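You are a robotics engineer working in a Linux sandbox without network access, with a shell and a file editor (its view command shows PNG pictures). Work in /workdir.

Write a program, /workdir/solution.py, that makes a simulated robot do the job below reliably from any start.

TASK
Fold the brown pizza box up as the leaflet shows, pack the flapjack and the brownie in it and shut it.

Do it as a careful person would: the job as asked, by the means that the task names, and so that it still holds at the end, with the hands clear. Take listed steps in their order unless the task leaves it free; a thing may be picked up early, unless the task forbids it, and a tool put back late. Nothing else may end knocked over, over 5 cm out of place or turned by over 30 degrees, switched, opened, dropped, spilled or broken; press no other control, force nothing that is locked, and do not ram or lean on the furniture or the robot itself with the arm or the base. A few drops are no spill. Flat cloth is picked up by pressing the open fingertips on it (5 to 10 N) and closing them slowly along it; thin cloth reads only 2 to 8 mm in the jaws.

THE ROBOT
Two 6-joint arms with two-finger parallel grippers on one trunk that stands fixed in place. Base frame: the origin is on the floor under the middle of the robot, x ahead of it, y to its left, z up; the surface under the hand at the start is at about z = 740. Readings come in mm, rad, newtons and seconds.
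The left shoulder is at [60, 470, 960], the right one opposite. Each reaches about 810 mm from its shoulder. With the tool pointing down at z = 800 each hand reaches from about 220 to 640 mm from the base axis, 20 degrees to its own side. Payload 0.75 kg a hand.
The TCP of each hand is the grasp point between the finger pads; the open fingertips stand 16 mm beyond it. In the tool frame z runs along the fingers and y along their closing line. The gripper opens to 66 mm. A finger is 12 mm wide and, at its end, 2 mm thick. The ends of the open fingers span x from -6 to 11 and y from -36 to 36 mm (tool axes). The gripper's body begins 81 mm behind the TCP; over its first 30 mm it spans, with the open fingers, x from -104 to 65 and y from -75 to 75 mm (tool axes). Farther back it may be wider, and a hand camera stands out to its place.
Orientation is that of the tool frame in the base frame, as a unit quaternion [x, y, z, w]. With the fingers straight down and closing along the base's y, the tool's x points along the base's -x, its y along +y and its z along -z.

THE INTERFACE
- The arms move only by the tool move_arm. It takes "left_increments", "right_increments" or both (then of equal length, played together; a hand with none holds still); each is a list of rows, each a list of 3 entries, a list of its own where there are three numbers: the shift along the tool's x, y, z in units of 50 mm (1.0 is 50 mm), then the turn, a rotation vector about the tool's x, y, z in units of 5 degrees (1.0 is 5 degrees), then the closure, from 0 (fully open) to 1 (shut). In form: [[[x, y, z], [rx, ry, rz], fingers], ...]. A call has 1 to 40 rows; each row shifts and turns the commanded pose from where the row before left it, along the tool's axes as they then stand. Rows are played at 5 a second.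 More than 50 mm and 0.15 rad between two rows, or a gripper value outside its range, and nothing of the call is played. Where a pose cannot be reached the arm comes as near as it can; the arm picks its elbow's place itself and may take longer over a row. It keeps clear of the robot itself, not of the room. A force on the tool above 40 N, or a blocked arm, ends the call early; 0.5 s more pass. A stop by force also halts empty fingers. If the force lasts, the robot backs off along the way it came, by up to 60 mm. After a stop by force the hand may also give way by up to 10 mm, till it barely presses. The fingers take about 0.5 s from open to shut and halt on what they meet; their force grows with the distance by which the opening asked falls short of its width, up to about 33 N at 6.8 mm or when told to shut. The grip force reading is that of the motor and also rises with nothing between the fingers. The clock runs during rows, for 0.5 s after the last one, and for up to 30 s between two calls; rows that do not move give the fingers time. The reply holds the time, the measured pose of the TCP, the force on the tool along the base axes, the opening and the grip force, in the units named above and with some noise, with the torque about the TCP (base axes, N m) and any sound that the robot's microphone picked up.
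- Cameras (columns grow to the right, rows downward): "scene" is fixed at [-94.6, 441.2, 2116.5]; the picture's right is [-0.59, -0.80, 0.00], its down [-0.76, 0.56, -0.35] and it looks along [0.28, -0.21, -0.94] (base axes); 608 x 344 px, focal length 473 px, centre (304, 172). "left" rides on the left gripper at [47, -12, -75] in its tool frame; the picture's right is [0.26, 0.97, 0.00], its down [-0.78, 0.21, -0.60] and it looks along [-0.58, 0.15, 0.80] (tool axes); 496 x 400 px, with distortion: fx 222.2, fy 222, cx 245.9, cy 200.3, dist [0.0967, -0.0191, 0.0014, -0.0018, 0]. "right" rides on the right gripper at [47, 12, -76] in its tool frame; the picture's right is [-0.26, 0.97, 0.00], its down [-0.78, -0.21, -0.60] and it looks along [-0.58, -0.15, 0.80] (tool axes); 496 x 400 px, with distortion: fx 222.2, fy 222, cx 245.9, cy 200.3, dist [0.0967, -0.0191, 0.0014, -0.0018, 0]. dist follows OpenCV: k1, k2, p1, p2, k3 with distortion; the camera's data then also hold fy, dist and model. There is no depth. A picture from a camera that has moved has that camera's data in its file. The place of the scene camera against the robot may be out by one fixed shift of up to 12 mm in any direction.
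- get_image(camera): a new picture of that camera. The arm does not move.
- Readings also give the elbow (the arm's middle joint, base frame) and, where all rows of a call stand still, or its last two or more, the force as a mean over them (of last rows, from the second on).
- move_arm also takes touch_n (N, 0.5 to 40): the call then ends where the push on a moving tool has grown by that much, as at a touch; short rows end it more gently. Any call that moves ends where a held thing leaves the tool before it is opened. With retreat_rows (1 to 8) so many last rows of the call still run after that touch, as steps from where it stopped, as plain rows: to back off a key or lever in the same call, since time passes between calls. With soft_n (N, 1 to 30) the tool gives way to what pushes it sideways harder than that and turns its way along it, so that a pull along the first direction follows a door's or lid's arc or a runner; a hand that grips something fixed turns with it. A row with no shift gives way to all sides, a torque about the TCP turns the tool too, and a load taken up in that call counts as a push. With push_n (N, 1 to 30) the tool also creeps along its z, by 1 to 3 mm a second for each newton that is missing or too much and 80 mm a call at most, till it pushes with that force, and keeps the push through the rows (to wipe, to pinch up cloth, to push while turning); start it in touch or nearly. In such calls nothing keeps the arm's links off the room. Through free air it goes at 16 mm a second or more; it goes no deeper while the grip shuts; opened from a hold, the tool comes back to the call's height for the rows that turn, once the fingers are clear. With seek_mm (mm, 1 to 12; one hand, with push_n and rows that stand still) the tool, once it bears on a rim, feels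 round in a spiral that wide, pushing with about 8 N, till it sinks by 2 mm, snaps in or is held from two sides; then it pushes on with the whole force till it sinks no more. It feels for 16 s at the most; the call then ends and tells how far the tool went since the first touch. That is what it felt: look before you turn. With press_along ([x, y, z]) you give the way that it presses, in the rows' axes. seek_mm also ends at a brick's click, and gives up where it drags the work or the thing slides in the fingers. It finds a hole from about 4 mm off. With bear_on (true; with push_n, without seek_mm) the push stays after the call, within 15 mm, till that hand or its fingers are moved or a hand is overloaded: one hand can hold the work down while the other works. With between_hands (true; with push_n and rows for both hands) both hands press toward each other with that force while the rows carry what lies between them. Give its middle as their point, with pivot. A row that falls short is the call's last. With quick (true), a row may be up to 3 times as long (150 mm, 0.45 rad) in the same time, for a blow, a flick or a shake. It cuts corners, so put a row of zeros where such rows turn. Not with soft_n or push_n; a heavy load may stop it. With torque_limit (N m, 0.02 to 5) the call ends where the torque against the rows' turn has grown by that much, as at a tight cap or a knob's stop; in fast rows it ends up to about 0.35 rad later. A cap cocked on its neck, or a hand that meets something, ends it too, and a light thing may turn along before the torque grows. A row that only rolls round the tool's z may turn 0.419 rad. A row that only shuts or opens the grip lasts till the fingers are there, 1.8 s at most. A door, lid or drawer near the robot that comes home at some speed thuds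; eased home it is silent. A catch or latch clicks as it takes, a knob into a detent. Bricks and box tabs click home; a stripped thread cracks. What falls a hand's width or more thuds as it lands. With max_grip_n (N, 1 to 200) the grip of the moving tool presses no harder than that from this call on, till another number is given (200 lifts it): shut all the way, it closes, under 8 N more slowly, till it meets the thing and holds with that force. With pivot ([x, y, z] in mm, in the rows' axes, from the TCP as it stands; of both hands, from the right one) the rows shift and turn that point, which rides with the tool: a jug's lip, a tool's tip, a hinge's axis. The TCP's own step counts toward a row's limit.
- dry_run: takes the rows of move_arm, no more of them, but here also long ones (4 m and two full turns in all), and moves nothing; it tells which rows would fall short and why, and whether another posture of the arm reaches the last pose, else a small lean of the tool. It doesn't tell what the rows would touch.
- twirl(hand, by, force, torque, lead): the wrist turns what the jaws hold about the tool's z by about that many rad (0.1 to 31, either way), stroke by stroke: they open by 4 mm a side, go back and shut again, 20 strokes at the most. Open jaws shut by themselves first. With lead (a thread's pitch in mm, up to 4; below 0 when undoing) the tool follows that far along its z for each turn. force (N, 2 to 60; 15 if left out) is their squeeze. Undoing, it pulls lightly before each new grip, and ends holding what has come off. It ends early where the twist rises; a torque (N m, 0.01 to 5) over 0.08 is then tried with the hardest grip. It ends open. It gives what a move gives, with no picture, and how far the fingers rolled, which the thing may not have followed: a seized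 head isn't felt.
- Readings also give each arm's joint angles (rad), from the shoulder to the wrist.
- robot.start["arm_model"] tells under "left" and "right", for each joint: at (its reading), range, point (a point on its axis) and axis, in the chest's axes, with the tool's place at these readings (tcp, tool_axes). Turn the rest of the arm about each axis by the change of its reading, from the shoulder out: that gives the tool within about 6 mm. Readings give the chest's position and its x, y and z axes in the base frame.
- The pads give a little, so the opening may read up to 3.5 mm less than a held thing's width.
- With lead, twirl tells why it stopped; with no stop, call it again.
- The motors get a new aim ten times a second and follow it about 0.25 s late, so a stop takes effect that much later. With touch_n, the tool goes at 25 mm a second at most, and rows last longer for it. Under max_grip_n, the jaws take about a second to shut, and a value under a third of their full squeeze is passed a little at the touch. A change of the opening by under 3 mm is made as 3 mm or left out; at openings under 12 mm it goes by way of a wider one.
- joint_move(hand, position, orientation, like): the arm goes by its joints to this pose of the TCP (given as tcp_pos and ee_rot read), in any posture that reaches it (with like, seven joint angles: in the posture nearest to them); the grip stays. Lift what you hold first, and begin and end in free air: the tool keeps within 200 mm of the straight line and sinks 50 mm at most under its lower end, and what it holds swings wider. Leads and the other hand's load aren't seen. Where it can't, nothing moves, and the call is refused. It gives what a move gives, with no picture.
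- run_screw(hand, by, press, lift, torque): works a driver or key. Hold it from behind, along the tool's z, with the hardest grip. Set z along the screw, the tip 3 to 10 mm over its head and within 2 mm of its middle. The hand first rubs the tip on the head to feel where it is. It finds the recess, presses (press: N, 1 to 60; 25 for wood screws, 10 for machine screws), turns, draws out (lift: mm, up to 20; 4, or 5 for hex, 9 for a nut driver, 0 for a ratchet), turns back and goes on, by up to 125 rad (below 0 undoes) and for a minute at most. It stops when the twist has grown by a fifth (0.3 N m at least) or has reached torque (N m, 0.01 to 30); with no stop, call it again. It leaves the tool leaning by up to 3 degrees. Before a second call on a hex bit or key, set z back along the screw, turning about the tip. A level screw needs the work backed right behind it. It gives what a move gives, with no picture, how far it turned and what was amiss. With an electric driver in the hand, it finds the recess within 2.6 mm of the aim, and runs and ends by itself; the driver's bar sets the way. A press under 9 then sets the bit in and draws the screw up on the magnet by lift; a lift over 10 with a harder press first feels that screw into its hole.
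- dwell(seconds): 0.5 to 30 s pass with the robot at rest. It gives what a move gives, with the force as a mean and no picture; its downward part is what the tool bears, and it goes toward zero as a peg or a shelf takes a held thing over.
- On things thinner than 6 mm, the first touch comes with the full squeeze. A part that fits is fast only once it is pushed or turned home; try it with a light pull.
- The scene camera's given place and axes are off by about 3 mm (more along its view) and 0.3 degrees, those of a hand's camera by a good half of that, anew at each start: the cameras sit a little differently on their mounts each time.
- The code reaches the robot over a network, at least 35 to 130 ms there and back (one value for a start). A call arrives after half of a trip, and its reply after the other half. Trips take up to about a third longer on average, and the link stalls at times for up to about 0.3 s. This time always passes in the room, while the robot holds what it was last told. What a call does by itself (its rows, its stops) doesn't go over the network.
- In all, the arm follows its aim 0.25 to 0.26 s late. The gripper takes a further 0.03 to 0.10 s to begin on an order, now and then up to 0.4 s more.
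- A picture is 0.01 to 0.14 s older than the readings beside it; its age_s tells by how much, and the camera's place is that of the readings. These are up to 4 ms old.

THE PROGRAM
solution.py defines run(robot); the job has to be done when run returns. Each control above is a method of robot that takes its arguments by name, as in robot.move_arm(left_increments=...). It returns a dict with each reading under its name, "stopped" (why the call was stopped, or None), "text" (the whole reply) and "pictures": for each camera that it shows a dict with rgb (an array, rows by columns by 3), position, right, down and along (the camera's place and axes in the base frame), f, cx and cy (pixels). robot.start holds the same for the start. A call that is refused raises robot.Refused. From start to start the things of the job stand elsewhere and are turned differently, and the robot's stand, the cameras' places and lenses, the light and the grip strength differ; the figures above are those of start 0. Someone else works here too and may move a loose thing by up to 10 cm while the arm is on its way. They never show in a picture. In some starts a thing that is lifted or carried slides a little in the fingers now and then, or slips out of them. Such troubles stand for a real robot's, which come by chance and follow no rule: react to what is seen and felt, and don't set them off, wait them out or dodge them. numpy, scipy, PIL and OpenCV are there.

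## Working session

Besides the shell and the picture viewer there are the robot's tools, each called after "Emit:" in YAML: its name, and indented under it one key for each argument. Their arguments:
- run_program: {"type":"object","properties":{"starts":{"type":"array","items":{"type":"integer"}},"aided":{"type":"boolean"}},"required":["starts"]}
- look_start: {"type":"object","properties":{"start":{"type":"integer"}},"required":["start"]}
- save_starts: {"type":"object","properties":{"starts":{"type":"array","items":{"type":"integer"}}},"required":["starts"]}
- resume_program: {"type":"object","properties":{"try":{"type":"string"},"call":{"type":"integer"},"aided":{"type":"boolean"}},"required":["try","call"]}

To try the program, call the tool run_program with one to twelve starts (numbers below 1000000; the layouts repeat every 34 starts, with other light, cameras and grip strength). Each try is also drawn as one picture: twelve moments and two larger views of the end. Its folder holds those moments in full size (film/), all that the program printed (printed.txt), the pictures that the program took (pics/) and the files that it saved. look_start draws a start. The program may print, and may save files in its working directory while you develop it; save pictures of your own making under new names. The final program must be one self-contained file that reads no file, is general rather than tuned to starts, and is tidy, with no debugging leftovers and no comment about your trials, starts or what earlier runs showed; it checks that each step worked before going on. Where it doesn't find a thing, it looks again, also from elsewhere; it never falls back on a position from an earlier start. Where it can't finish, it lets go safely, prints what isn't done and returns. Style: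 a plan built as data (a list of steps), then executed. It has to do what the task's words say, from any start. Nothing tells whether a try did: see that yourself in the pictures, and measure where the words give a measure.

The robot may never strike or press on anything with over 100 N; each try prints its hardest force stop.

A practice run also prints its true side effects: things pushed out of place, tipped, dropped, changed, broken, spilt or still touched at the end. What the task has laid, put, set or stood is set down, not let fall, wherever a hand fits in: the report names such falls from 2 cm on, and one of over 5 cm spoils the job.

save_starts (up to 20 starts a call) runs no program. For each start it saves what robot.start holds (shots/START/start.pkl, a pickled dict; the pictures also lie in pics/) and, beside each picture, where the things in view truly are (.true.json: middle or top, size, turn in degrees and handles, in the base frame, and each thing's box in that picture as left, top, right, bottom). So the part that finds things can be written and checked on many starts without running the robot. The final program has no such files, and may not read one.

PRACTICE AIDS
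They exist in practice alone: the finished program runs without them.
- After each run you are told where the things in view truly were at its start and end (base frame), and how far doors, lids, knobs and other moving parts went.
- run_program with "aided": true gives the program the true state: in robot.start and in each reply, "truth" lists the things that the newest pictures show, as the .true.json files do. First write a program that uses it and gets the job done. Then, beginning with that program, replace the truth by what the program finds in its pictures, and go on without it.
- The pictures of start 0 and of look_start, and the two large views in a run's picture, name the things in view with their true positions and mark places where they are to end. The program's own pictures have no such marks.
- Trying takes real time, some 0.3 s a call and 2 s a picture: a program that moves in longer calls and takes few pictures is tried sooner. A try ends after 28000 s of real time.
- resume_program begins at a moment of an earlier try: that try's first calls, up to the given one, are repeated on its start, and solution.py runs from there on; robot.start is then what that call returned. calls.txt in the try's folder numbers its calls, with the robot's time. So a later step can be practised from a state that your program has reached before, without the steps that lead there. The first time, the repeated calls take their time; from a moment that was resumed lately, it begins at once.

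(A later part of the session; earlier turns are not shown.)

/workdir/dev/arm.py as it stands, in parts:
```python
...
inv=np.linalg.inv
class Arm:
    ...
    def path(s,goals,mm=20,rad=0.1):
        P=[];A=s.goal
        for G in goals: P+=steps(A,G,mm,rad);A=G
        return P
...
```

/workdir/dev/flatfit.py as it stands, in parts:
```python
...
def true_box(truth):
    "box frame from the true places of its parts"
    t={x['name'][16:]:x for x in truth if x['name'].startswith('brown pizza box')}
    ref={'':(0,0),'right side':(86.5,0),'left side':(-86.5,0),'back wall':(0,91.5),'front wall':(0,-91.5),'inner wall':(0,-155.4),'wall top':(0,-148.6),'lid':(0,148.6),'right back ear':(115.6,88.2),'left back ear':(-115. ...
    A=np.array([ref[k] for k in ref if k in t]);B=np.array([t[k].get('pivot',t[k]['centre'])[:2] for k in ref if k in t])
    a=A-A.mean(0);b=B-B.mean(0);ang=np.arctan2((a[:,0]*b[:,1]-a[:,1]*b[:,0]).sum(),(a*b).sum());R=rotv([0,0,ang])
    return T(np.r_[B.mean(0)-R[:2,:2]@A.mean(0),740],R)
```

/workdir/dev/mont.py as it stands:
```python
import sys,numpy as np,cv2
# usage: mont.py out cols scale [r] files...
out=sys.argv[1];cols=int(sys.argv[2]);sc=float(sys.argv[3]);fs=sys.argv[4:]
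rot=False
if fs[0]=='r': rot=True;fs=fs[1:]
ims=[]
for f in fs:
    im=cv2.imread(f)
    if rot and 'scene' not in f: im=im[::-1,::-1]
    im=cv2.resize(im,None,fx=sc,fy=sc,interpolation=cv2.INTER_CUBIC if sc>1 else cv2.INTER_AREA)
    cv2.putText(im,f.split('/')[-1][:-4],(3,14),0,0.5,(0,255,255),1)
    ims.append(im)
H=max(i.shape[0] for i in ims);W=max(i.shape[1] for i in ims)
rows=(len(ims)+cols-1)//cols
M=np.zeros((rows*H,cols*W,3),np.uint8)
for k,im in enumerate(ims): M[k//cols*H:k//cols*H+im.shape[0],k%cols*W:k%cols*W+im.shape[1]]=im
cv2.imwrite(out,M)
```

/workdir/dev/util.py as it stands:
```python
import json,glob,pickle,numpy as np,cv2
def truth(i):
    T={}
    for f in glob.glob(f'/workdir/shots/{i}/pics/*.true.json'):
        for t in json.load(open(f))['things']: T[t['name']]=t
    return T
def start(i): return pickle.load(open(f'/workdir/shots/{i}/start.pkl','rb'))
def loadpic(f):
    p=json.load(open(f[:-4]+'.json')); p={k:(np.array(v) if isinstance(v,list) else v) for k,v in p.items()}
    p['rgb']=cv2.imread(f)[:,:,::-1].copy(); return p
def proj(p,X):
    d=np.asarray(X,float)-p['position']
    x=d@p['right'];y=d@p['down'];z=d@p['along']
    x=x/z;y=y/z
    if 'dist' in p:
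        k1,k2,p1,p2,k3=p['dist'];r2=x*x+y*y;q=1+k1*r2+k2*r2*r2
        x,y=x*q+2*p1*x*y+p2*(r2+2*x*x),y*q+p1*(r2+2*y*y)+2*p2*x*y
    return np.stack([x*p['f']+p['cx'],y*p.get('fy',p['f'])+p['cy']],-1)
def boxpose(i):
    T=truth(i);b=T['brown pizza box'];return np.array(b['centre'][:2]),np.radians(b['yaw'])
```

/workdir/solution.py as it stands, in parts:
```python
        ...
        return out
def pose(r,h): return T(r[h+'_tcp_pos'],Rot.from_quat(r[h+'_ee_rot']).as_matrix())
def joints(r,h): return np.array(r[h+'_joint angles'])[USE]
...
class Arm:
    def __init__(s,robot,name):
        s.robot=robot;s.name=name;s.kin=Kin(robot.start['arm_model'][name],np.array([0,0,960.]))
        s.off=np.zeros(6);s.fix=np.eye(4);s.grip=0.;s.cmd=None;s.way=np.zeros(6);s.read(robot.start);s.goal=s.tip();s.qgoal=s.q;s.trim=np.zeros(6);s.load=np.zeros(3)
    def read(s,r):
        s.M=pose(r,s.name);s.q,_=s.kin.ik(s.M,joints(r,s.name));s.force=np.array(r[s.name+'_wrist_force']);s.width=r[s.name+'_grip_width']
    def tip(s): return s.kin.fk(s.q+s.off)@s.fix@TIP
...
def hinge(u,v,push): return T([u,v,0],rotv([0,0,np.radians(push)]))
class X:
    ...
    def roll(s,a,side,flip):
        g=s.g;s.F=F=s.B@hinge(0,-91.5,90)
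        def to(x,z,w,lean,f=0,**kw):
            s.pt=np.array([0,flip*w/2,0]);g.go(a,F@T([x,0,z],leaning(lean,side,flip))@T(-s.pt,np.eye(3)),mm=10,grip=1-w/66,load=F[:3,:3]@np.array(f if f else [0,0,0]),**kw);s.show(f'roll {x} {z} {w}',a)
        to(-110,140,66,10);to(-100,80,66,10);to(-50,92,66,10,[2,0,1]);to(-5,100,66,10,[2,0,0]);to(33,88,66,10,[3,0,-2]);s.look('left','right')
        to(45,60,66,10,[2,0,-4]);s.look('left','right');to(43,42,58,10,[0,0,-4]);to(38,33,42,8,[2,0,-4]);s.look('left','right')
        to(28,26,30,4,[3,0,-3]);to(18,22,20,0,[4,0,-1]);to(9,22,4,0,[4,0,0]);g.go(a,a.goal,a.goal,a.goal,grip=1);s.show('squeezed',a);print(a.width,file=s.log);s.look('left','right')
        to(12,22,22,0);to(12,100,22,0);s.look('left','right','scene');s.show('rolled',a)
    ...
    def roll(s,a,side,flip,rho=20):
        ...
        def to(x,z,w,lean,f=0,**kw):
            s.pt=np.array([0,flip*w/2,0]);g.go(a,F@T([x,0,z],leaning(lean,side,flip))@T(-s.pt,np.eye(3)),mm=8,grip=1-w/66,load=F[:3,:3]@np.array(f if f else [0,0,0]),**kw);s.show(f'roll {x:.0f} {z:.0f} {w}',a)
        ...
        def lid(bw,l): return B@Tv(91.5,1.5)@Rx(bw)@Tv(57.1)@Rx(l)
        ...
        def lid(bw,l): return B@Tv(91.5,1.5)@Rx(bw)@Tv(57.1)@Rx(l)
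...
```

View /tmp/m.png

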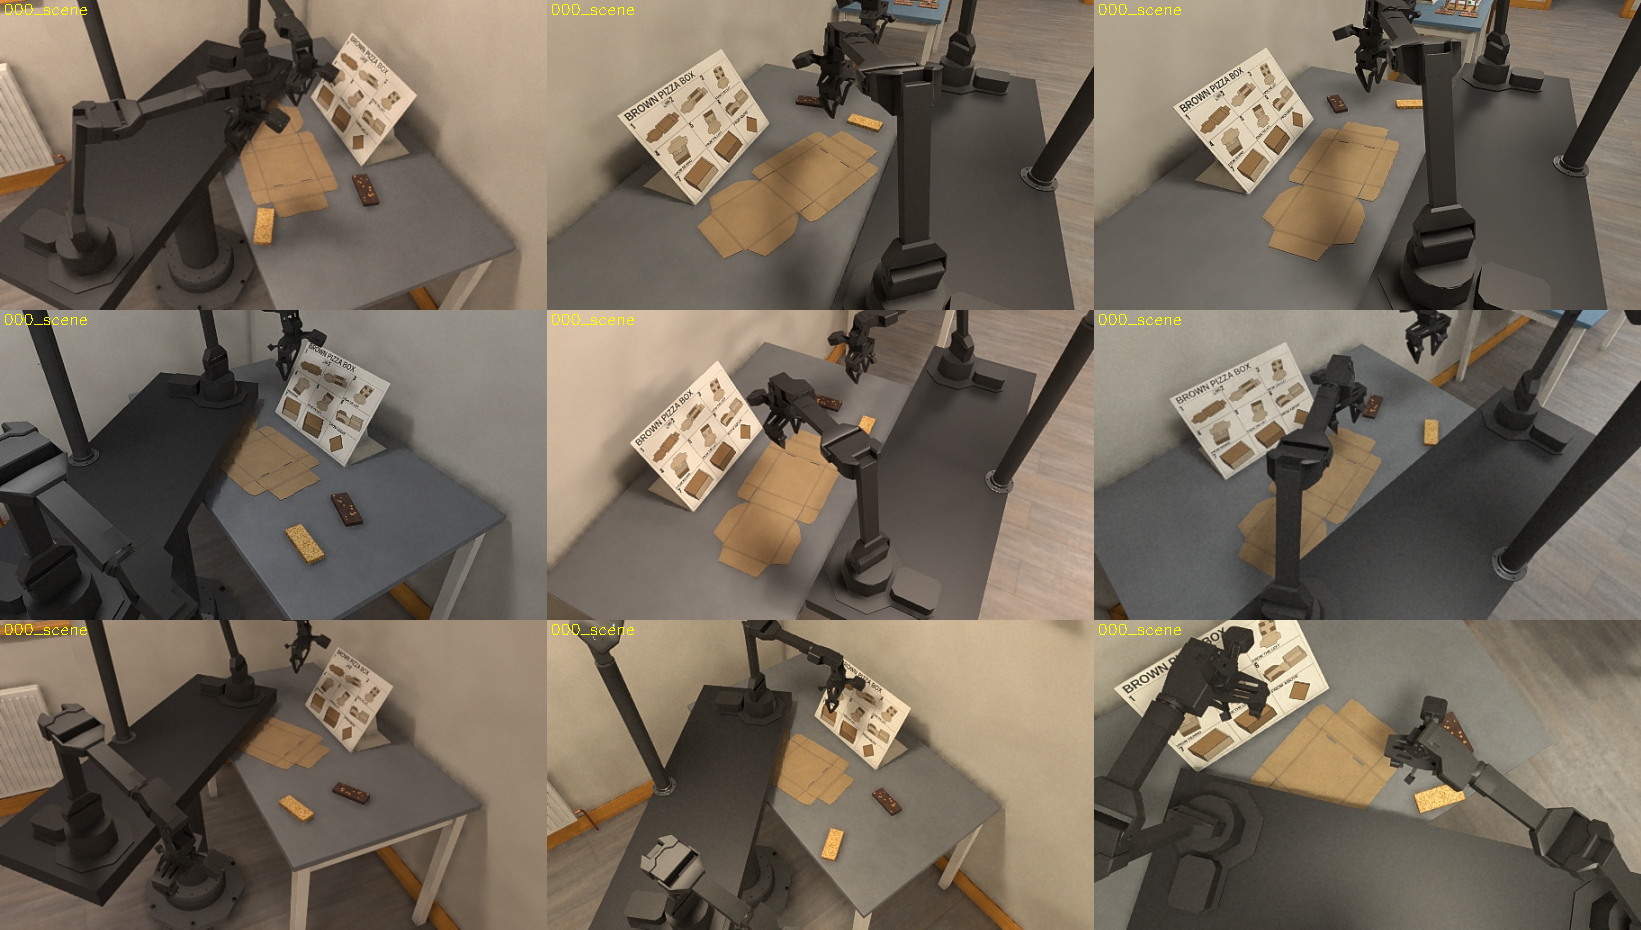

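```bash
cd /workdir; cat > /tmp/a.py <<'E'
import sys;sys.path.insert(0,'dev')
from flatfit import *
acc={}
for i in range(34):
    t=truth(i)
    B=true_box(list(t.values()));Bi=np.linalg.inv(B)
    for k,x in t.items():
        if k.startswith('brown pizza'):
            c=(Bi@np.r_[x['centre'],1])[:3];p=(Bi@np.r_[x.get('pivot',x['centre']),1])[:3]
            acc.setdefault(k,[]).append(np.r_[c,x.get('size',[0,0,0]),p])
for k,v in acc.items(): print(k[16:],np.mean(v,0).round(1),len(v))
print({k:v for k,v in truth(0)['brown pizza box right side'].items()})
E
python3 /tmp/a.py; ls runs/005_start12/pics | head -50 | tr '\n' ' '
```

```text
000_left.json 000_left.png 000_right.json 000_right.png 000_scene.json 000_scene.png 003_left.json 003_left.png 009_left.json 009_left.png 015_left.json 015_left.png 021_left.json 021_left.png 027_left.json 027_left.png 033_left.json 033_left.png 039_left.json 039_left.png 045_left.json 045_left.png 051_left.json 051_left.png 057_left.json 057_left.png 063_left.json 063_left.png 068_left.json 068_left.png 074_left.json 074_left.png 080_left.json 080_left.png 086_left.json 086_left.png 092_left.json 092_left.png 098_left.json 098_left.png 104_left.json 104_left.png 110_left.json 110_left.png 116_left.json 116_left.png 121_left.json 121_left.png 127_left.json 127_left.png Traceback (most recent call last):
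  File "/tmp/a.py", line 9, in <module>
    c=(Bi@np.r_[x['centre'],1])[:3];p=(Bi@np.r_[x.get('pivot',x['centre']),1])[:3]
                ~^^^^^^^^^^
KeyError: 'centre'
```

```bash
cd /workdir; python3 dev/mont.py /tmp/m.png 3 1 shots/{2,4,7}/pics/000_left.png shots/{2,4,7}/pics/000_right.png
```

```text
(no output)
```

View /tmp/m.png

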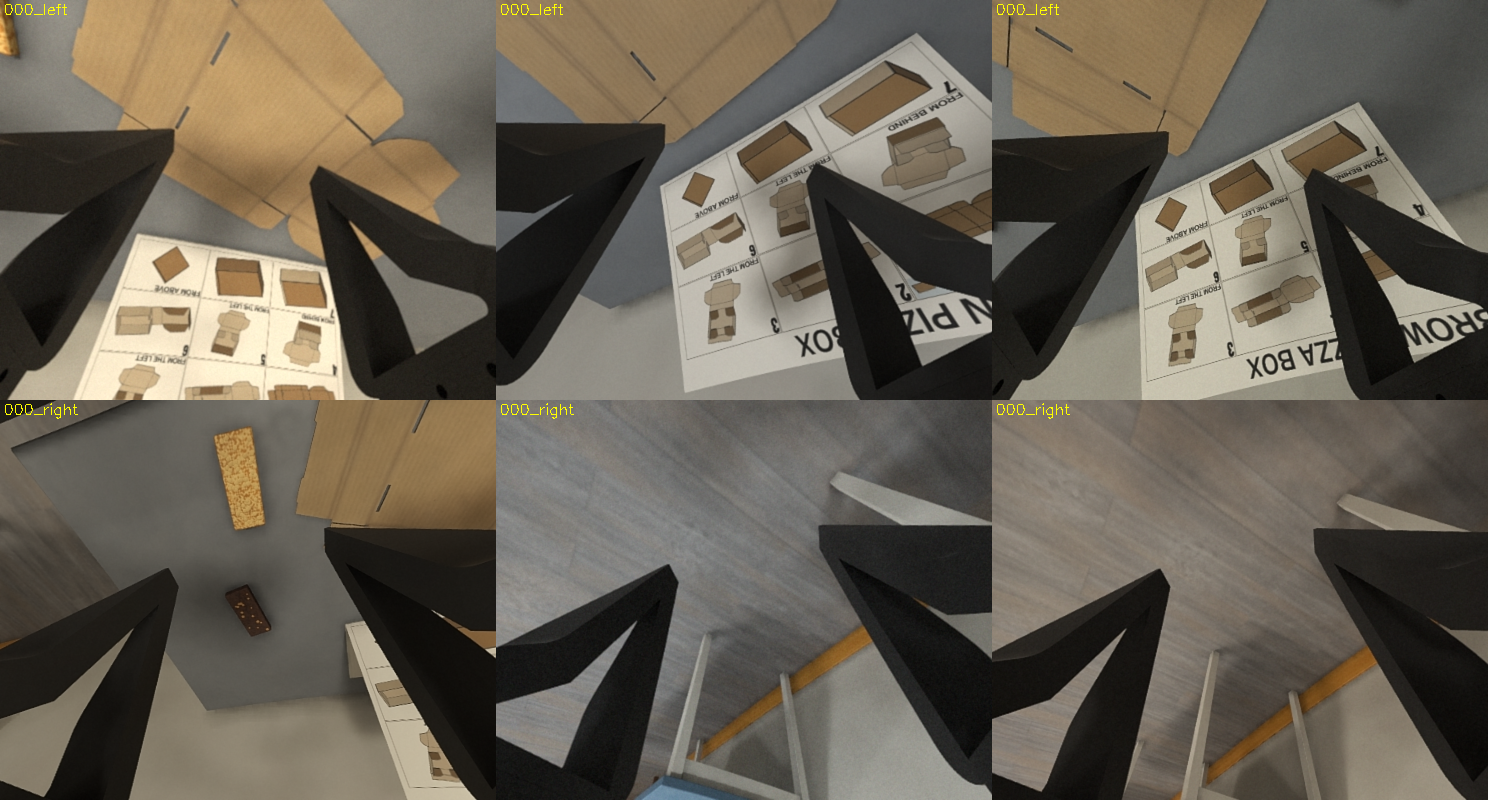

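```bash
cd /workdir; sed -i "s/if k.startswith('brown pizza'):/if k.startswith('brown pizza') and 'centre' in x:/" /tmp/a.py; python3 /tmp/a.py; python3 - <<'E'
import sys;sys.path.insert(0,'/workdir/dev')
from util import *
for k,v in truth(0).items(): print(v)
E
```

```text
 [  0.1  -0.1   1.  173.  183.    3.    0.1  -0.1   1. ] 34
right side [115.3   0.1   1.    0.    0.    0.   86.6  -0.    1. ] 34
right back ear [114.9 117.6   1.    0.    0.    0.  115.7  88.2   1. ] 33
back wall [  0.  120.3   1.    0.    0.    0.   -0.1  91.6   1. ] 34
inner wall [  -0.1 -183.6    1.     0.     0.     0.    -0.  -155.4    1. ] 32
wall top [  -0.  -152.2    1.     0.     0.     0.     0.  -148.5    1. ] 34
right front ear [ 115.  -117.7    1.     0.     0.     0.   115.8  -88.2    1. ] 33
left front ear [-115.  -117.7    1.     0.     0.     0.  -115.8  -88.1    1. ] 31
front wall [   0.  -120.3    1.     0.     0.     0.    -0.   -91.6    1. ] 34
left side [-115.2    0.     1.     0.     0.     0.   -86.6   -0.1    1. ] 33
right lid wing [104.4 238.8   1.    0.    0.    0.   81.9 235.3   1. ] 16
lid [  0.1 235.3   1.    0.    0.    0.    0.  148.5   1. ] 28
left back ear [-115.   117.6    1.     0.     0.     0.  -115.6   88.2    1. ] 24
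left lid wing [-104.4  238.8    1.     0.     0.     0.   -81.9  235.4    1. ] 14
{'name': 'brown pizza box right side', 'centre': [417.0, 226.0, 741.0], 'moves': 'turns', 'axis': [0.41, -0.91, 0.0], 'pivot': [390.0, 214.0, 741.0], 'now': -0.0, 'shut_open': [90.0, 0.0], 'box': [150, 84, 281, 147]}
{'name': 'brown pizza box', 'centre': [312.0, 179.0, 741.0], 'size': [173.0, 183.0, 3.0], 'yaw': 24.0, 'tilt': 0, 'foot_top_z': [740.0, 743.0], 'box': [97, -5, 281, 112]}
{'name': 'flapjack', 'centre': [475.0, -83.0, 748.0], 'size': [52.0, 125.0, 16.0], 'yaw': 42.0, 'tilt': 0, 'foot_top_z': [740.0, 756.0], 'box': [-18, 70, 13, 116]}
{'name': 'brown pizza box inside', 'top': [311.0, 180.0, 743.0], 'size': [146.0, 146.0], 'yaw': 24.0}
{'name': 'brownie', 'centre': [370.0, -205.0, 748.0], 'size': [52.0, 125.0, 16.0], 'yaw': -156.0, 'tilt': 0, 'foot_top_z': [740.0, 756.0]}
{'name': 'brown pizza box right side', 'centre': [417.0, 226.0, 741.0], 'moves': 'turns', 'axis': [0.41, -0.91, 0.0], 'pivot': [390.0, 214.0, 741.0], 'now': -0.0, 'shut_open': [90.0, 0.0], 'box': [150, 84, 281, 147]}
{'name': 'brown pizza box right back ear', 'centre': [368.0, 333.0, 741.0], 'handles': [[355.0, 352.0, 741.0]], 'moves': 'turns', 'axis': [0.91, 0.41, 0.0], 'pivot': [381.0, 307.0, 741.0], 'now': 0.0, 'shut_open': [90.0, 0.0], 'box': [278, 78, 322, 126]}
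{'name': 'brown pizza box back wall', 'centre': [262.0, 289.0, 741.0], 'moves': 'turns', 'axis': [0.91, 0.41, 0.0], 'pivot': [274.0, 262.0, 741.0], 'now': -0.0, 'shut_open': [90.0, 0.0], 'box': [276, -1, 328, 85]}
{'name': 'brown pizza box inner wall', 'centre': [387.0, 11.0, 741.0], 'handles': [[395.0, -7.0, 741.0]], 'moves': 'turns', 'axis': [-0.91, -0.41, 0.0], 'pivot': [375.0, 37.0, 741.0], 'now': -0.0, 'shut_open': [90.0, 0.0], 'box': [-21, -11, 100, 122]}
{'name': 'brown pizza box wall top', 'centre': [374.0, 40.0, 741.0], 'moves': 'turns', 'axis': [-0.91, -0.41, 0.0], 'pivot': [372.0, 43.0, 741.0], 'now': -0.0, 'shut_open': [90.0, 0.0], 'box': [26, -9, 104, 116]}
{'name': 'brown pizza box right front ear', 'centre': [465.0, 118.0, 741.0], 'handles': [[470.0, 96.0, 741.0]], 'moves': 'turns', 'axis': [-0.91, -0.41, 0.0], 'pivot': [453.0, 146.0, 741.0], 'now': -0.0, 'shut_open': [90.0, 0.0], 'box': [107, 111, 161, 137]}
{'name': 'brown pizza box left front ear', 'centre': [255.0, 24.0, 741.0], 'handles': [[274.0, 8.0, 741.0]], 'moves': 'turns', 'axis': [-0.91, -0.41, 0.0], 'pivot': [242.0, 51.0, 741.0], 'now': -0.0, 'shut_open': [90.0, 0.0]}
{'name': 'brown pizza box front wall', 'centre': [361.0, 69.0, 741.0], 'moves': 'turns', 'axis': [-0.91, -0.41, 0.0], 'pivot': [349.0, 95.0, 741.0], 'now': -0.0, 'shut_open': [90.0, 0.0], 'box': [34, -8, 148, 119]}
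{'name': 'brown pizza box left side', 'centre': [206.0, 132.0, 741.0], 'moves': 'turns', 'axis': [-0.41, 0.91, 0.0], 'pivot': [233.0, 143.0, 741.0], 'now': 0.0, 'shut_open': [90.0, 0.0]}
{'name': 'brown pizza box right lid wing', 'centre': [309.0, 439.0, 741.0], 'handles': [[321.0, 460.0, 741.0]], 'moves': 'turns', 'axis': [0.41, -0.91, 0.0], 'pivot': [290.0, 427.0, 741.0], 'now': 0.0, 'shut_open': [90.0, 0.0], 'box': [327, 40, 461, 102]}
{'name': 'brown pizza box lid', 'centre': [215.0, 394.0, 741.0], 'moves': 'turns', 'axis': [0.91, 0.41, 0.0], 'pivot': [251.0, 314.0, 741.0], 'now': 0.0, 'shut_open': [90.0, 0.0], 'box': [323, -8, 484, 72]}
{'name': 'leaflet', 'centre': [667.0, 308.0, 873.0], 'size': [420.0, 193.0, 265.0], 'yaw': -90.0, 'tilt': 0, 'foot_top_z': [740.0, 1005.0], 'box': [56, 196, 370, 409]}
```

```bash
mkdir -p /workdir/src && cd /workdir/src && cat > a_geometry.py <<'E'
"""Fold the pizza box as its leaflet shows, pack the two bars in it and shut it.

Lengths are in mm, angles in degrees, forces in N. Poses are 4 x 4 matrices.
"""
import itertools
from dataclasses import dataclass, field, replace

import cv2
import numpy as np
from scipy import ndimage, optimize
from scipy.spatial.distance import cdist
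from scipy.spatial.transform import Rotation

TABLE = 740.0                          # height of the table top
PLATE_FRONT, PLATE_TOP = 175.0, 850.0  # the robot's mounting plate, with the room that it keeps round it


class Trouble(Exception):
    """A step did not work."""


# ---------------------------------------------------------------- geometry

inv = np.linalg.inv
norm = np.linalg.norm


def sin(degrees):
    return np.sin(np.radians(degrees))


def cos(degrees):
    return np.cos(np.radians(degrees))


def atan(y, x):
    return np.degrees(np.arctan2(y, x))


def acos(x):
    return np.degrees(np.arccos(np.clip(x, -1, 1)))


def wrap(degrees, period=360):
    return (degrees + period / 2) % period - period / 2


def unit(v):
    return v / (norm(v, axis=-1, keepdims=True) + 1e-12)


def shift(x=0.0, y=0.0, z=0.0):
    xyz = np.stack(np.broadcast_arrays(x, y, z), -1)
    m = np.tile(np.eye(4), xyz.shape[:-1] + (1, 1))
    m[..., :3, 3] = xyz
    return m


def turn(axis, degrees):
    i, j = {'x': (1, 2), 'y': (2, 0), 'z': (0, 1)}[axis]
    m = np.tile(np.eye(4), np.shape(degrees) + (1, 1))
    m[..., i, i] = m[..., j, j] = cos(degrees)
    m[..., j, i] = sin(degrees)
    m[..., i, j] = -m[..., j, i]
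    return m


def frame(position, axes):
    m = shift(*position)
    m[:3, :3] = axes
    return m


def on_table(x, y, yaw):
    return shift(x, y, TABLE) @ turn('z', yaw)


def place_of(pose):
    """x, y and yaw of a pose that lies on the table."""
    return np.array([pose[0, 3], pose[1, 3], atan(pose[1, 0], pose[0, 0])])


def from_vector(v):
    """The pose given by a shift and a rotation vector."""
    return frame(v[:3], Rotation.from_rotvec(v[3:], degrees=True).as_matrix())


def to_vector(pose):
    return np.r_[pose[:3, 3], Rotation.from_matrix(pose[:3, :3]).as_rotvec(degrees=True)]


def apply(pose, points):
    return points @ np.swapaxes(pose[..., :3, :3], -1, -2) + pose[..., None, :3, 3]


def between(a, b, mm, degrees):
    """Poses from just after a up to b, no farther apart than given."""
    v = to_vector(inv(a) @ b)
    count = int(np.ceil(max(norm(v[:3]) / mm, norm(v[3:]) / degrees, 1e-3)))
    return [a @ from_vector(v * k / count) for k in range(1, count + 1)]


def grid(*axes):
    return np.stack(np.meshgrid(*axes, indexing='ij'), -1).reshape(-1, len(axes)).astype(float)


def pointing(azimuth, tilt, roll=0.0):
    """Fingers lean toward the azimuth, away from straight down; at roll 0 the jaws close across that way."""
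    return turn('z', azimuth) @ turn('y', 180 - tilt) @ turn('z', roll)

E
cat > b_arm.py <<'E'

# ---------------------------------------------------------------- the arms

OPEN = 66.0
TIP = shift(5, 0, 16)                  # between the finger ends, from the TCP; all hand poses are of this point
AXES = 'zyyzyz'
LIMITS = np.array([[-120, -95, 15, -168, 27, -168], [120, 63, 168, 168, 119, 168]])  # the wrist stays bent one way
REACH = 594.0                          # shoulder to wrist
SAG = np.array([0, -.15, -.17, -.34, -.17, 0])        # degrees per N m of the arm's own weight
GIVE = np.array([.63, .26, .27, .57, .54, 2.9])       # degrees per N m of load
PLAY = np.array([.24, .04, .14, .19, .17, .34])       # degrees by which friction holds a joint back ...
PLAY_PER_WEIGHT = np.array([0, .09, .13, 0, 0, 0])    # ... and more per N m that it bears

# The hand as balls (x, y, z, radius). The fingers' y counts from their pads.
FINGER_BALLS = np.array([[0, 1, -6, 6], [-2, 3, -22, 10], [-5, 6, -45, 16], [-8, 10, -72, 22]], float)
BODY_BALLS = np.array([[x, y, -115, 27] for x in (-21, 3) for y in (-55, -19, 19, 55)]
                      + [[42, y, -107, 24] for y in (-10, 10)]
                      + [[-62, 0, -142, 36], [-98, 0, -142, 36]]
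                      + [[-8, 0, z, 38] for z in (-160, -195, -228)], float)


def hand_balls(gap):
    finger = FINGER_BALLS + [0, gap / 2, 0, 0]
    return np.vstack([finger, finger * [1, -1, 1, 1], BODY_BALLS])


def placed(pose, balls):
    centres = apply(pose, balls[:, :3])
    return np.concatenate([centres, np.broadcast_to(balls[:, 3:], centres.shape[:-1] + (1,))], -1)


def apart(a, b):
    """The gap between each of the balls a and the nearest of the balls b."""
    flat = a.reshape(-1, 4)
    return ((cdist(flat[:, :3], b[:, :3]) - b[:, 3]).min(1) - flat[:, 3]).reshape(a.shape[:-1])


@dataclass
class Way:
    """A waypoint of one hand."""
    pose: np.ndarray
    gap: float = OPEN
    load: tuple = (0, 0, 0)            # the force that the fingers are to exert there
    pace: float = 20                   # mm a row
    rest: int = 0                      # rows to stand still there

    def within(self, pose):
        return replace(self, pose=pose @ self.pose, load=pose[:3, :3] @ self.load)


class Arm:
    """Kinematics and compliance of one arm. Joint angles are true ones, and alike for both sides."""

    def __init__(self, name, start):
        self.name = name
        self.side = 1 if name == 'left' else -1
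        model = start['arm_model'][name]
        point = np.array(model['point'])
        self.shoulder = point[1] + np.round(start['chest position'])
        upper = point[3] - point[1]
        self.upper, self.fore = norm(upper), norm(point[5] - point[3])
        self.bend = atan(norm(upper[:2]), upper[2]) - np.degrees(model['at'][1])
        self.hand = shift(z=norm(model['tcp'] - point[5])) @ TIP
        self.offset = np.zeros(6)      # true minus read joint angles
        self.lean = np.zeros(6)        # the way that each joint last turned
        self.load = np.zeros(3)
        self.read(start)
        self.gap = OPEN if self.width > OPEN - 3 else self.width
        self.camera = inv(self.read_tip) @ camera_pose(start['pictures'][name])
        self.sync()

    def frames(self, q):
        """The frames of the six joints and of the fingertips."""
        links = [shift(), shift(self.upper * sin(self.bend), 0, self.upper * cos(self.bend)),
                 shift(z=self.fore), shift(), shift(), self.hand]
        frames = [shift(*self.shoulder)]
        for j, link in enumerate(links):
            joint = frames.pop() @ turn(AXES[j], q[..., j])
            frames += [joint, joint @ link]
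        return frames

    def forward(self, q):
        return self.frames(q)[-1]

    def solve(self, tip):
        """Joint angles for these poses, and how far inside the arm's range they lie (about in mm)."""
        wrist = tip @ inv(self.hand)
        w = wrist[..., :3, 3] - self.shoulder
        out, far = norm(w[..., :2], axis=-1), norm(w, axis=-1)
        azimuth, rise = atan(w[..., 1], w[..., 0]), atan(w[..., 2], out)
        excess = self.upper ** 2 - self.fore ** 2
        lift = 90 - self.bend - rise - acos((far ** 2 + excess) / (2 * self.upper * far))
        pitch = 90 - rise + acos((far ** 2 - excess) / (2 * self.fore * far))
        m = turn('y', -pitch) @ turn('z', -azimuth) @ wrist
        q = np.stack([azimuth, lift, pitch - lift, atan(m[..., 1, 2], m[..., 0, 2]),
                      acos(m[..., 2, 2]), atan(m[..., 2, 1], -m[..., 2, 0])], -1)
        return q, np.minimum(self.slack(q), np.minimum(REACH - far, out - 170))

    @staticmethod
    def slack(q):
        housing = np.maximum(88 - q[..., 4], 125 - np.abs(q[..., 5]))   # it meets the forearm
        return 2 * np.minimum(np.minimum(q - LIMITS[0], LIMITS[1] - q).min(-1), housing)

    def balls(self, q, gap):
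        """The hand, then forearm and upper arm, as balls."""
        frames = self.frames(q)
        forearm = np.array([[0, 0, z, 36.] for z in range(0, 290, 40)])
        upper = np.array([[0, 0, z, 45.] for z in range(0, 290, 70)])
        return np.concatenate([placed(frames[-1], hand_balls(gap)), placed(frames[2], forearm),
                               placed(frames[1], upper)], -2)

    def read(self, reply):
        axes = Rotation.from_quat(reply[self.name + '_ee_rot']).as_matrix()
        self.read_tip = frame(reply[self.name + '_tcp_pos'], axes) @ TIP
        self.q = self.solve(self.read_tip)[0] + self.offset
        self.tip = self.forward(self.q)
        self.width = reply[self.name + '_grip_width']

    def sync(self):
        """Take the place that the unloaded arm has got to as the one that it was sent to."""
        self.goal, self.load = self.q, np.zeros(3)
        self.sent = self.command(self.goal)

    def command(self, q):
        """The TCP pose to ask for, so that the soft joints come to rest at q under the present load."""
        frames = self.frames(q)
        at = np.array([f[:3, 3] for f in frames])
        axes = np.array([f[:3, 'xyz'.index(a)] for f, a in zip(frames, AXES)])

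        def torque(point, force, joints):
            return (np.cross(point - at[:6], force) * axes).sum(1) * (np.arange(6) < joints) / 1000

        weight = (torque((at[1] + at[2]) / 2, [0, 0, -7.8], 2) + torque((at[2] + at[3]) / 2, [0, 0, -7.8], 4)
                  + torque(apply(frames[6], np.array([[-5, 0, -136]]))[0], [0, 0, -8.8], 6))
        ahead = SAG * weight + GIVE * torque(at[6], self.load, 6) + self.lean * (PLAY + PLAY_PER_WEIGHT * abs(weight))
        return self.forward(q - self.offset + ahead) @ inv(TIP)

    def rows_to(self, q):
        self.lean = np.clip(self.lean + (q - self.goal) / .11, -1, 1)
        self.goal, rows = q, []
        for pose in between(self.sent, self.command(q), 48, 8.3):
            step = to_vector(inv(self.sent) @ pose)
            rows.append([(step[:3] / 50).tolist(), (step[3:] / 5).tolist(), float(1 - self.gap / OPEN)])
            self.sent = pose
        return rows

    def rows(self, ways):
        """Rows for move_arm that lead through the waypoints on straight lines."""
        rows = []
        for way in ways:
            poses = between(self.forward(self.goal), way.pose, way.pace, 6)
            loads = np.linspace(self.load, way.load, len(poses) + 1)[1:]
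            self.gap = way.gap
            for pose, self.load in zip(poses, loads):
                q, slack = self.solve(pose)
                if slack < -10 or abs(q - self.goal).max() > 40:
                    raise Trouble(f'the {self.name} hand cannot reach')
                rows += self.rows_to(q)
            for _ in range(way.rest):
                rows += self.rows_to(self.goal)
        return rows

    def swing(self, a, b):
        """Joint angles on the straight way in joint space from just after a up to b."""
        tips = self.forward(np.linspace(a, b, 9))[:, :3, 3]
        count = max(norm(np.diff(tips, axis=0), axis=1).max() * 8 / 44, norm(b - a) / 8.5, 1)
        return np.linspace(a, b, int(np.ceil(count)) + 1)[1:]


def camera_pose(picture):
    return frame(picture['position'], Rotation.from_matrix(
        np.array([picture['right'], picture['down'], picture['along']]).T).as_matrix())

E
cat > c_box.py <<'E'

# ---------------------------------------------------------------- the box
# Box frame: origin under the middle of the base, x to the right side wall, y toward the lid.

CARD = 3.0
BAR = np.array([52.0, 125.0, 16.0])


@dataclass
class Panel:
    parent: str
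    hinge: tuple                       # a point on the crease and the way from the panel across it
    outline: np.ndarray                # on the flat blank

    def crease(self):
        """A frame on the table under the crease, its x pointing away from the panel."""
        return shift(*self.hinge[:2]) @ turn('z', self.hinge[2])


def blank_panels():
    def both_sides(half):
        return np.array(half + [(-x, y) for x, y in reversed(half)], float)

    panels = {
        'base': Panel('', (0, 0, 0), both_sides([(86.5, -91.5), (86.5, 91.5)])),
        'front wall': Panel('base', (0, -91.5, 90), both_sides([(88, -148.5), (88, -91.5)])),
        'wall top': Panel('front wall', (0, -148.5, 90), both_sides([(83, -155.4), (83, -148.5)])),
        'inner wall': Panel('wall top', (0, -155.4, 90), both_sides(
            [(34, -211.5), (35, -214.5), (63, -214.5), (64, -211.5), (83, -211.5), (83, -155.4)])),
        'back wall': Panel('base', (0, 91.5, -90), both_sides([(88, 91.5), (88, 148.5)])),
        'lid': Panel('back wall', (0, 148.5, -90), both_sides([(82, 148.5), (82, 322)])),
        'flap': Panel('lid', (0, 322, -90), both_sides([(77, 322), (67, 372)])),
    }
    wall = np.array([(86.5, -88.3), (144, -88.3), (144, 88.3), (86.5, 88.3)])
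    ear = np.array([(90, 88.3), (142.5, 88.3), (142.5, 130), (134, 147.5), (90, 147.5)])
    wing = np.array([(82, 155), (92, 157), (104, 164), (116, 178), (125, 192), (132, 208), (132, 298), (82, 316)], float)
    for side, u in (('right', 1), ('left', -1)):
        panels[f'{side} wall'] = Panel('base', (86.5 * u, 0, 90 + 90 * u), wall * [u, 1])
        panels[f'{side} wing'] = Panel('lid', (82 * u, 250, 90 + 90 * u), wing * [u, 1])
        for end, v in (('back', 1), ('front', -1)):
            panels[f'{side} {end} ear'] = Panel(f'{side} wall', (116 * u, 88.3 * v, -90 * v), ear * [u, v])
    return panels


PANELS = blank_panels()
NAMES = list(PANELS)


def folded(angles):
    """For each panel, the pose that takes it from the flat blank to its place at these crease angles."""
    poses = {'': shift()}
    for name, panel in PANELS.items():
        pivot = panel.crease() @ shift(z=CARD / 2)
        poses[name] = poses[panel.parent] @ pivot @ turn('y', angles.get(name, 0.0)) @ inv(pivot)
    return poses


def rim(outline, spacing, inset=0.0):
    """Points along an outline and the way outward at each."""
    area = (outline[:, 0] * np.roll(outline[:, 1], -1) - outline[:, 1] * np.roll(outline[:, 0], -1)).sum()
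    points, normals = [], []
    for a, b in zip(outline, np.roll(outline, -1, 0)):
        length, along = norm(b - a), unit(b - a)
        for s in np.linspace(inset, length - inset, int(max(0, length - 2 * inset) / spacing + 1.5)):
            if length > 3 * inset:
                points.append(a + along * s)
                normals.append(np.sign(area) * np.array([along[1], -along[0]]))
    return np.array(points), np.array(normals)


def at_height(points, z):
    return np.c_[points, np.broadcast_to(z, len(points))]


def box_balls(angles):
    """The box as small balls."""
    poses, points = folded(angles), []
    for name, panel in PANELS.items():
        middle = panel.outline.mean(0)
        for scale in (1, .6, .2) if name in ('base', 'lid') else (1,):
            points.append(apply(poses[name], at_height(rim(middle + scale * (panel.outline - middle), 22)[0], CARD / 2)))
    return at_height(np.vstack(points), CARD / 2)

E
cd /workdir; cat > dev/b.sh <<'E'
#!/bin/bash
# build lib.py (for offline tests) and solution.py (with optional experiment tail)
cd /workdir; cat src/[a-z]_*.py > dev/lib.py; cat dev/lib.py $@ > solution.py
E
chmod +x dev/b.sh; dev/b.sh; cat > /tmp/a.py <<'E'
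import sys;sys.path.insert(0,'/workdir/dev')
import util
from lib import *
np.set_printoptions(precision=2,suppress=True,linewidth=200)
for i in (0,1,21):
  s=util.start(i)
  for h in('left','right'):
    a=Arm(h,s);print(a.q,np.degrees(s[h+'_joint angles']),a.upper,a.fore,a.bend,a.hand[2,3],np.abs(a.tip-a.read_tip).max(),to_vector(inv(a.sent@TIP)@a.tip))
print(a.camera, len(box_balls({})))
E
python3 /tmp/a.py
```

```text
[-40.09   6.14  93.11   0.02  81.96 -39.98] [40.11  6.07  0.   93.11  0.   81.99 39.88] 305.81585962797936 300.06214356362915 11.220880522389997 215.74688983811487 1.1368683772161603e-13 [ 1.88  1.57  8.82 -0.95  1.13  0.  ]
[53.97 26.15 61.28 -0.03 93.97 53.51] [53.97 26.13  0.   61.42  0.11 93.91 53.51] 305.8088618729025 300.0052332876879 11.229218197479074 215.7553253357717 1.1368683772161603e-13 [ 0.81 -1.09 12.8   1.43  1.06 -0.  ]
[-41.16  10.98  91.12   0.09  79.19 -41.07] [41.08 11.    0.   91.1   0.   79.18 40.91] 305.8833928149745 300.0456965197135 11.22401843625276 215.75132039613655 1.1368683772161603e-13 [ 2.2   1.89  9.56 -1.01  1.16  0.  ]
[52.43 18.92 70.41  0.   91.97 52.08] [52.43 18.91  0.   70.47  0.11 91.9  52.02] 305.87690334512024 300.00196666022043 11.221297001354149 215.74999374217762 1.1368683772161603e-13 [ 0.83 -1.06 11.42  1.33  1.03  0.  ]
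[-18.65  -1.99  96.78  -0.04  86.4  -18.53] [18.62 -2.01  0.   96.77  0.   86.4  18.39] 305.82782738004727 300.0236324025159 11.222650337117706 215.73975568223767 1.7053025658242404e-13 [ 1.76  0.6   7.54 -0.43  1.29 -0.  ]
[-18.83   5.82 107.09  -0.09  68.76 -18.79] [-18.79   5.79   0.   107.09  -0.17  68.7  -18.79] 305.807521163231 299.9963333109256 11.22888121941444 215.78062969166956 1.1368683772161603e-13 [ 3.65  1.26  7.78 -0.45  1.31 -0.  ]
[[ -0.26  -0.77  -0.58  42.04]
 [  0.97  -0.21  -0.15  13.21]
 [ -0.    -0.6    0.8  -91.81]
 [  0.     0.     0.     1.  ]] 426
```

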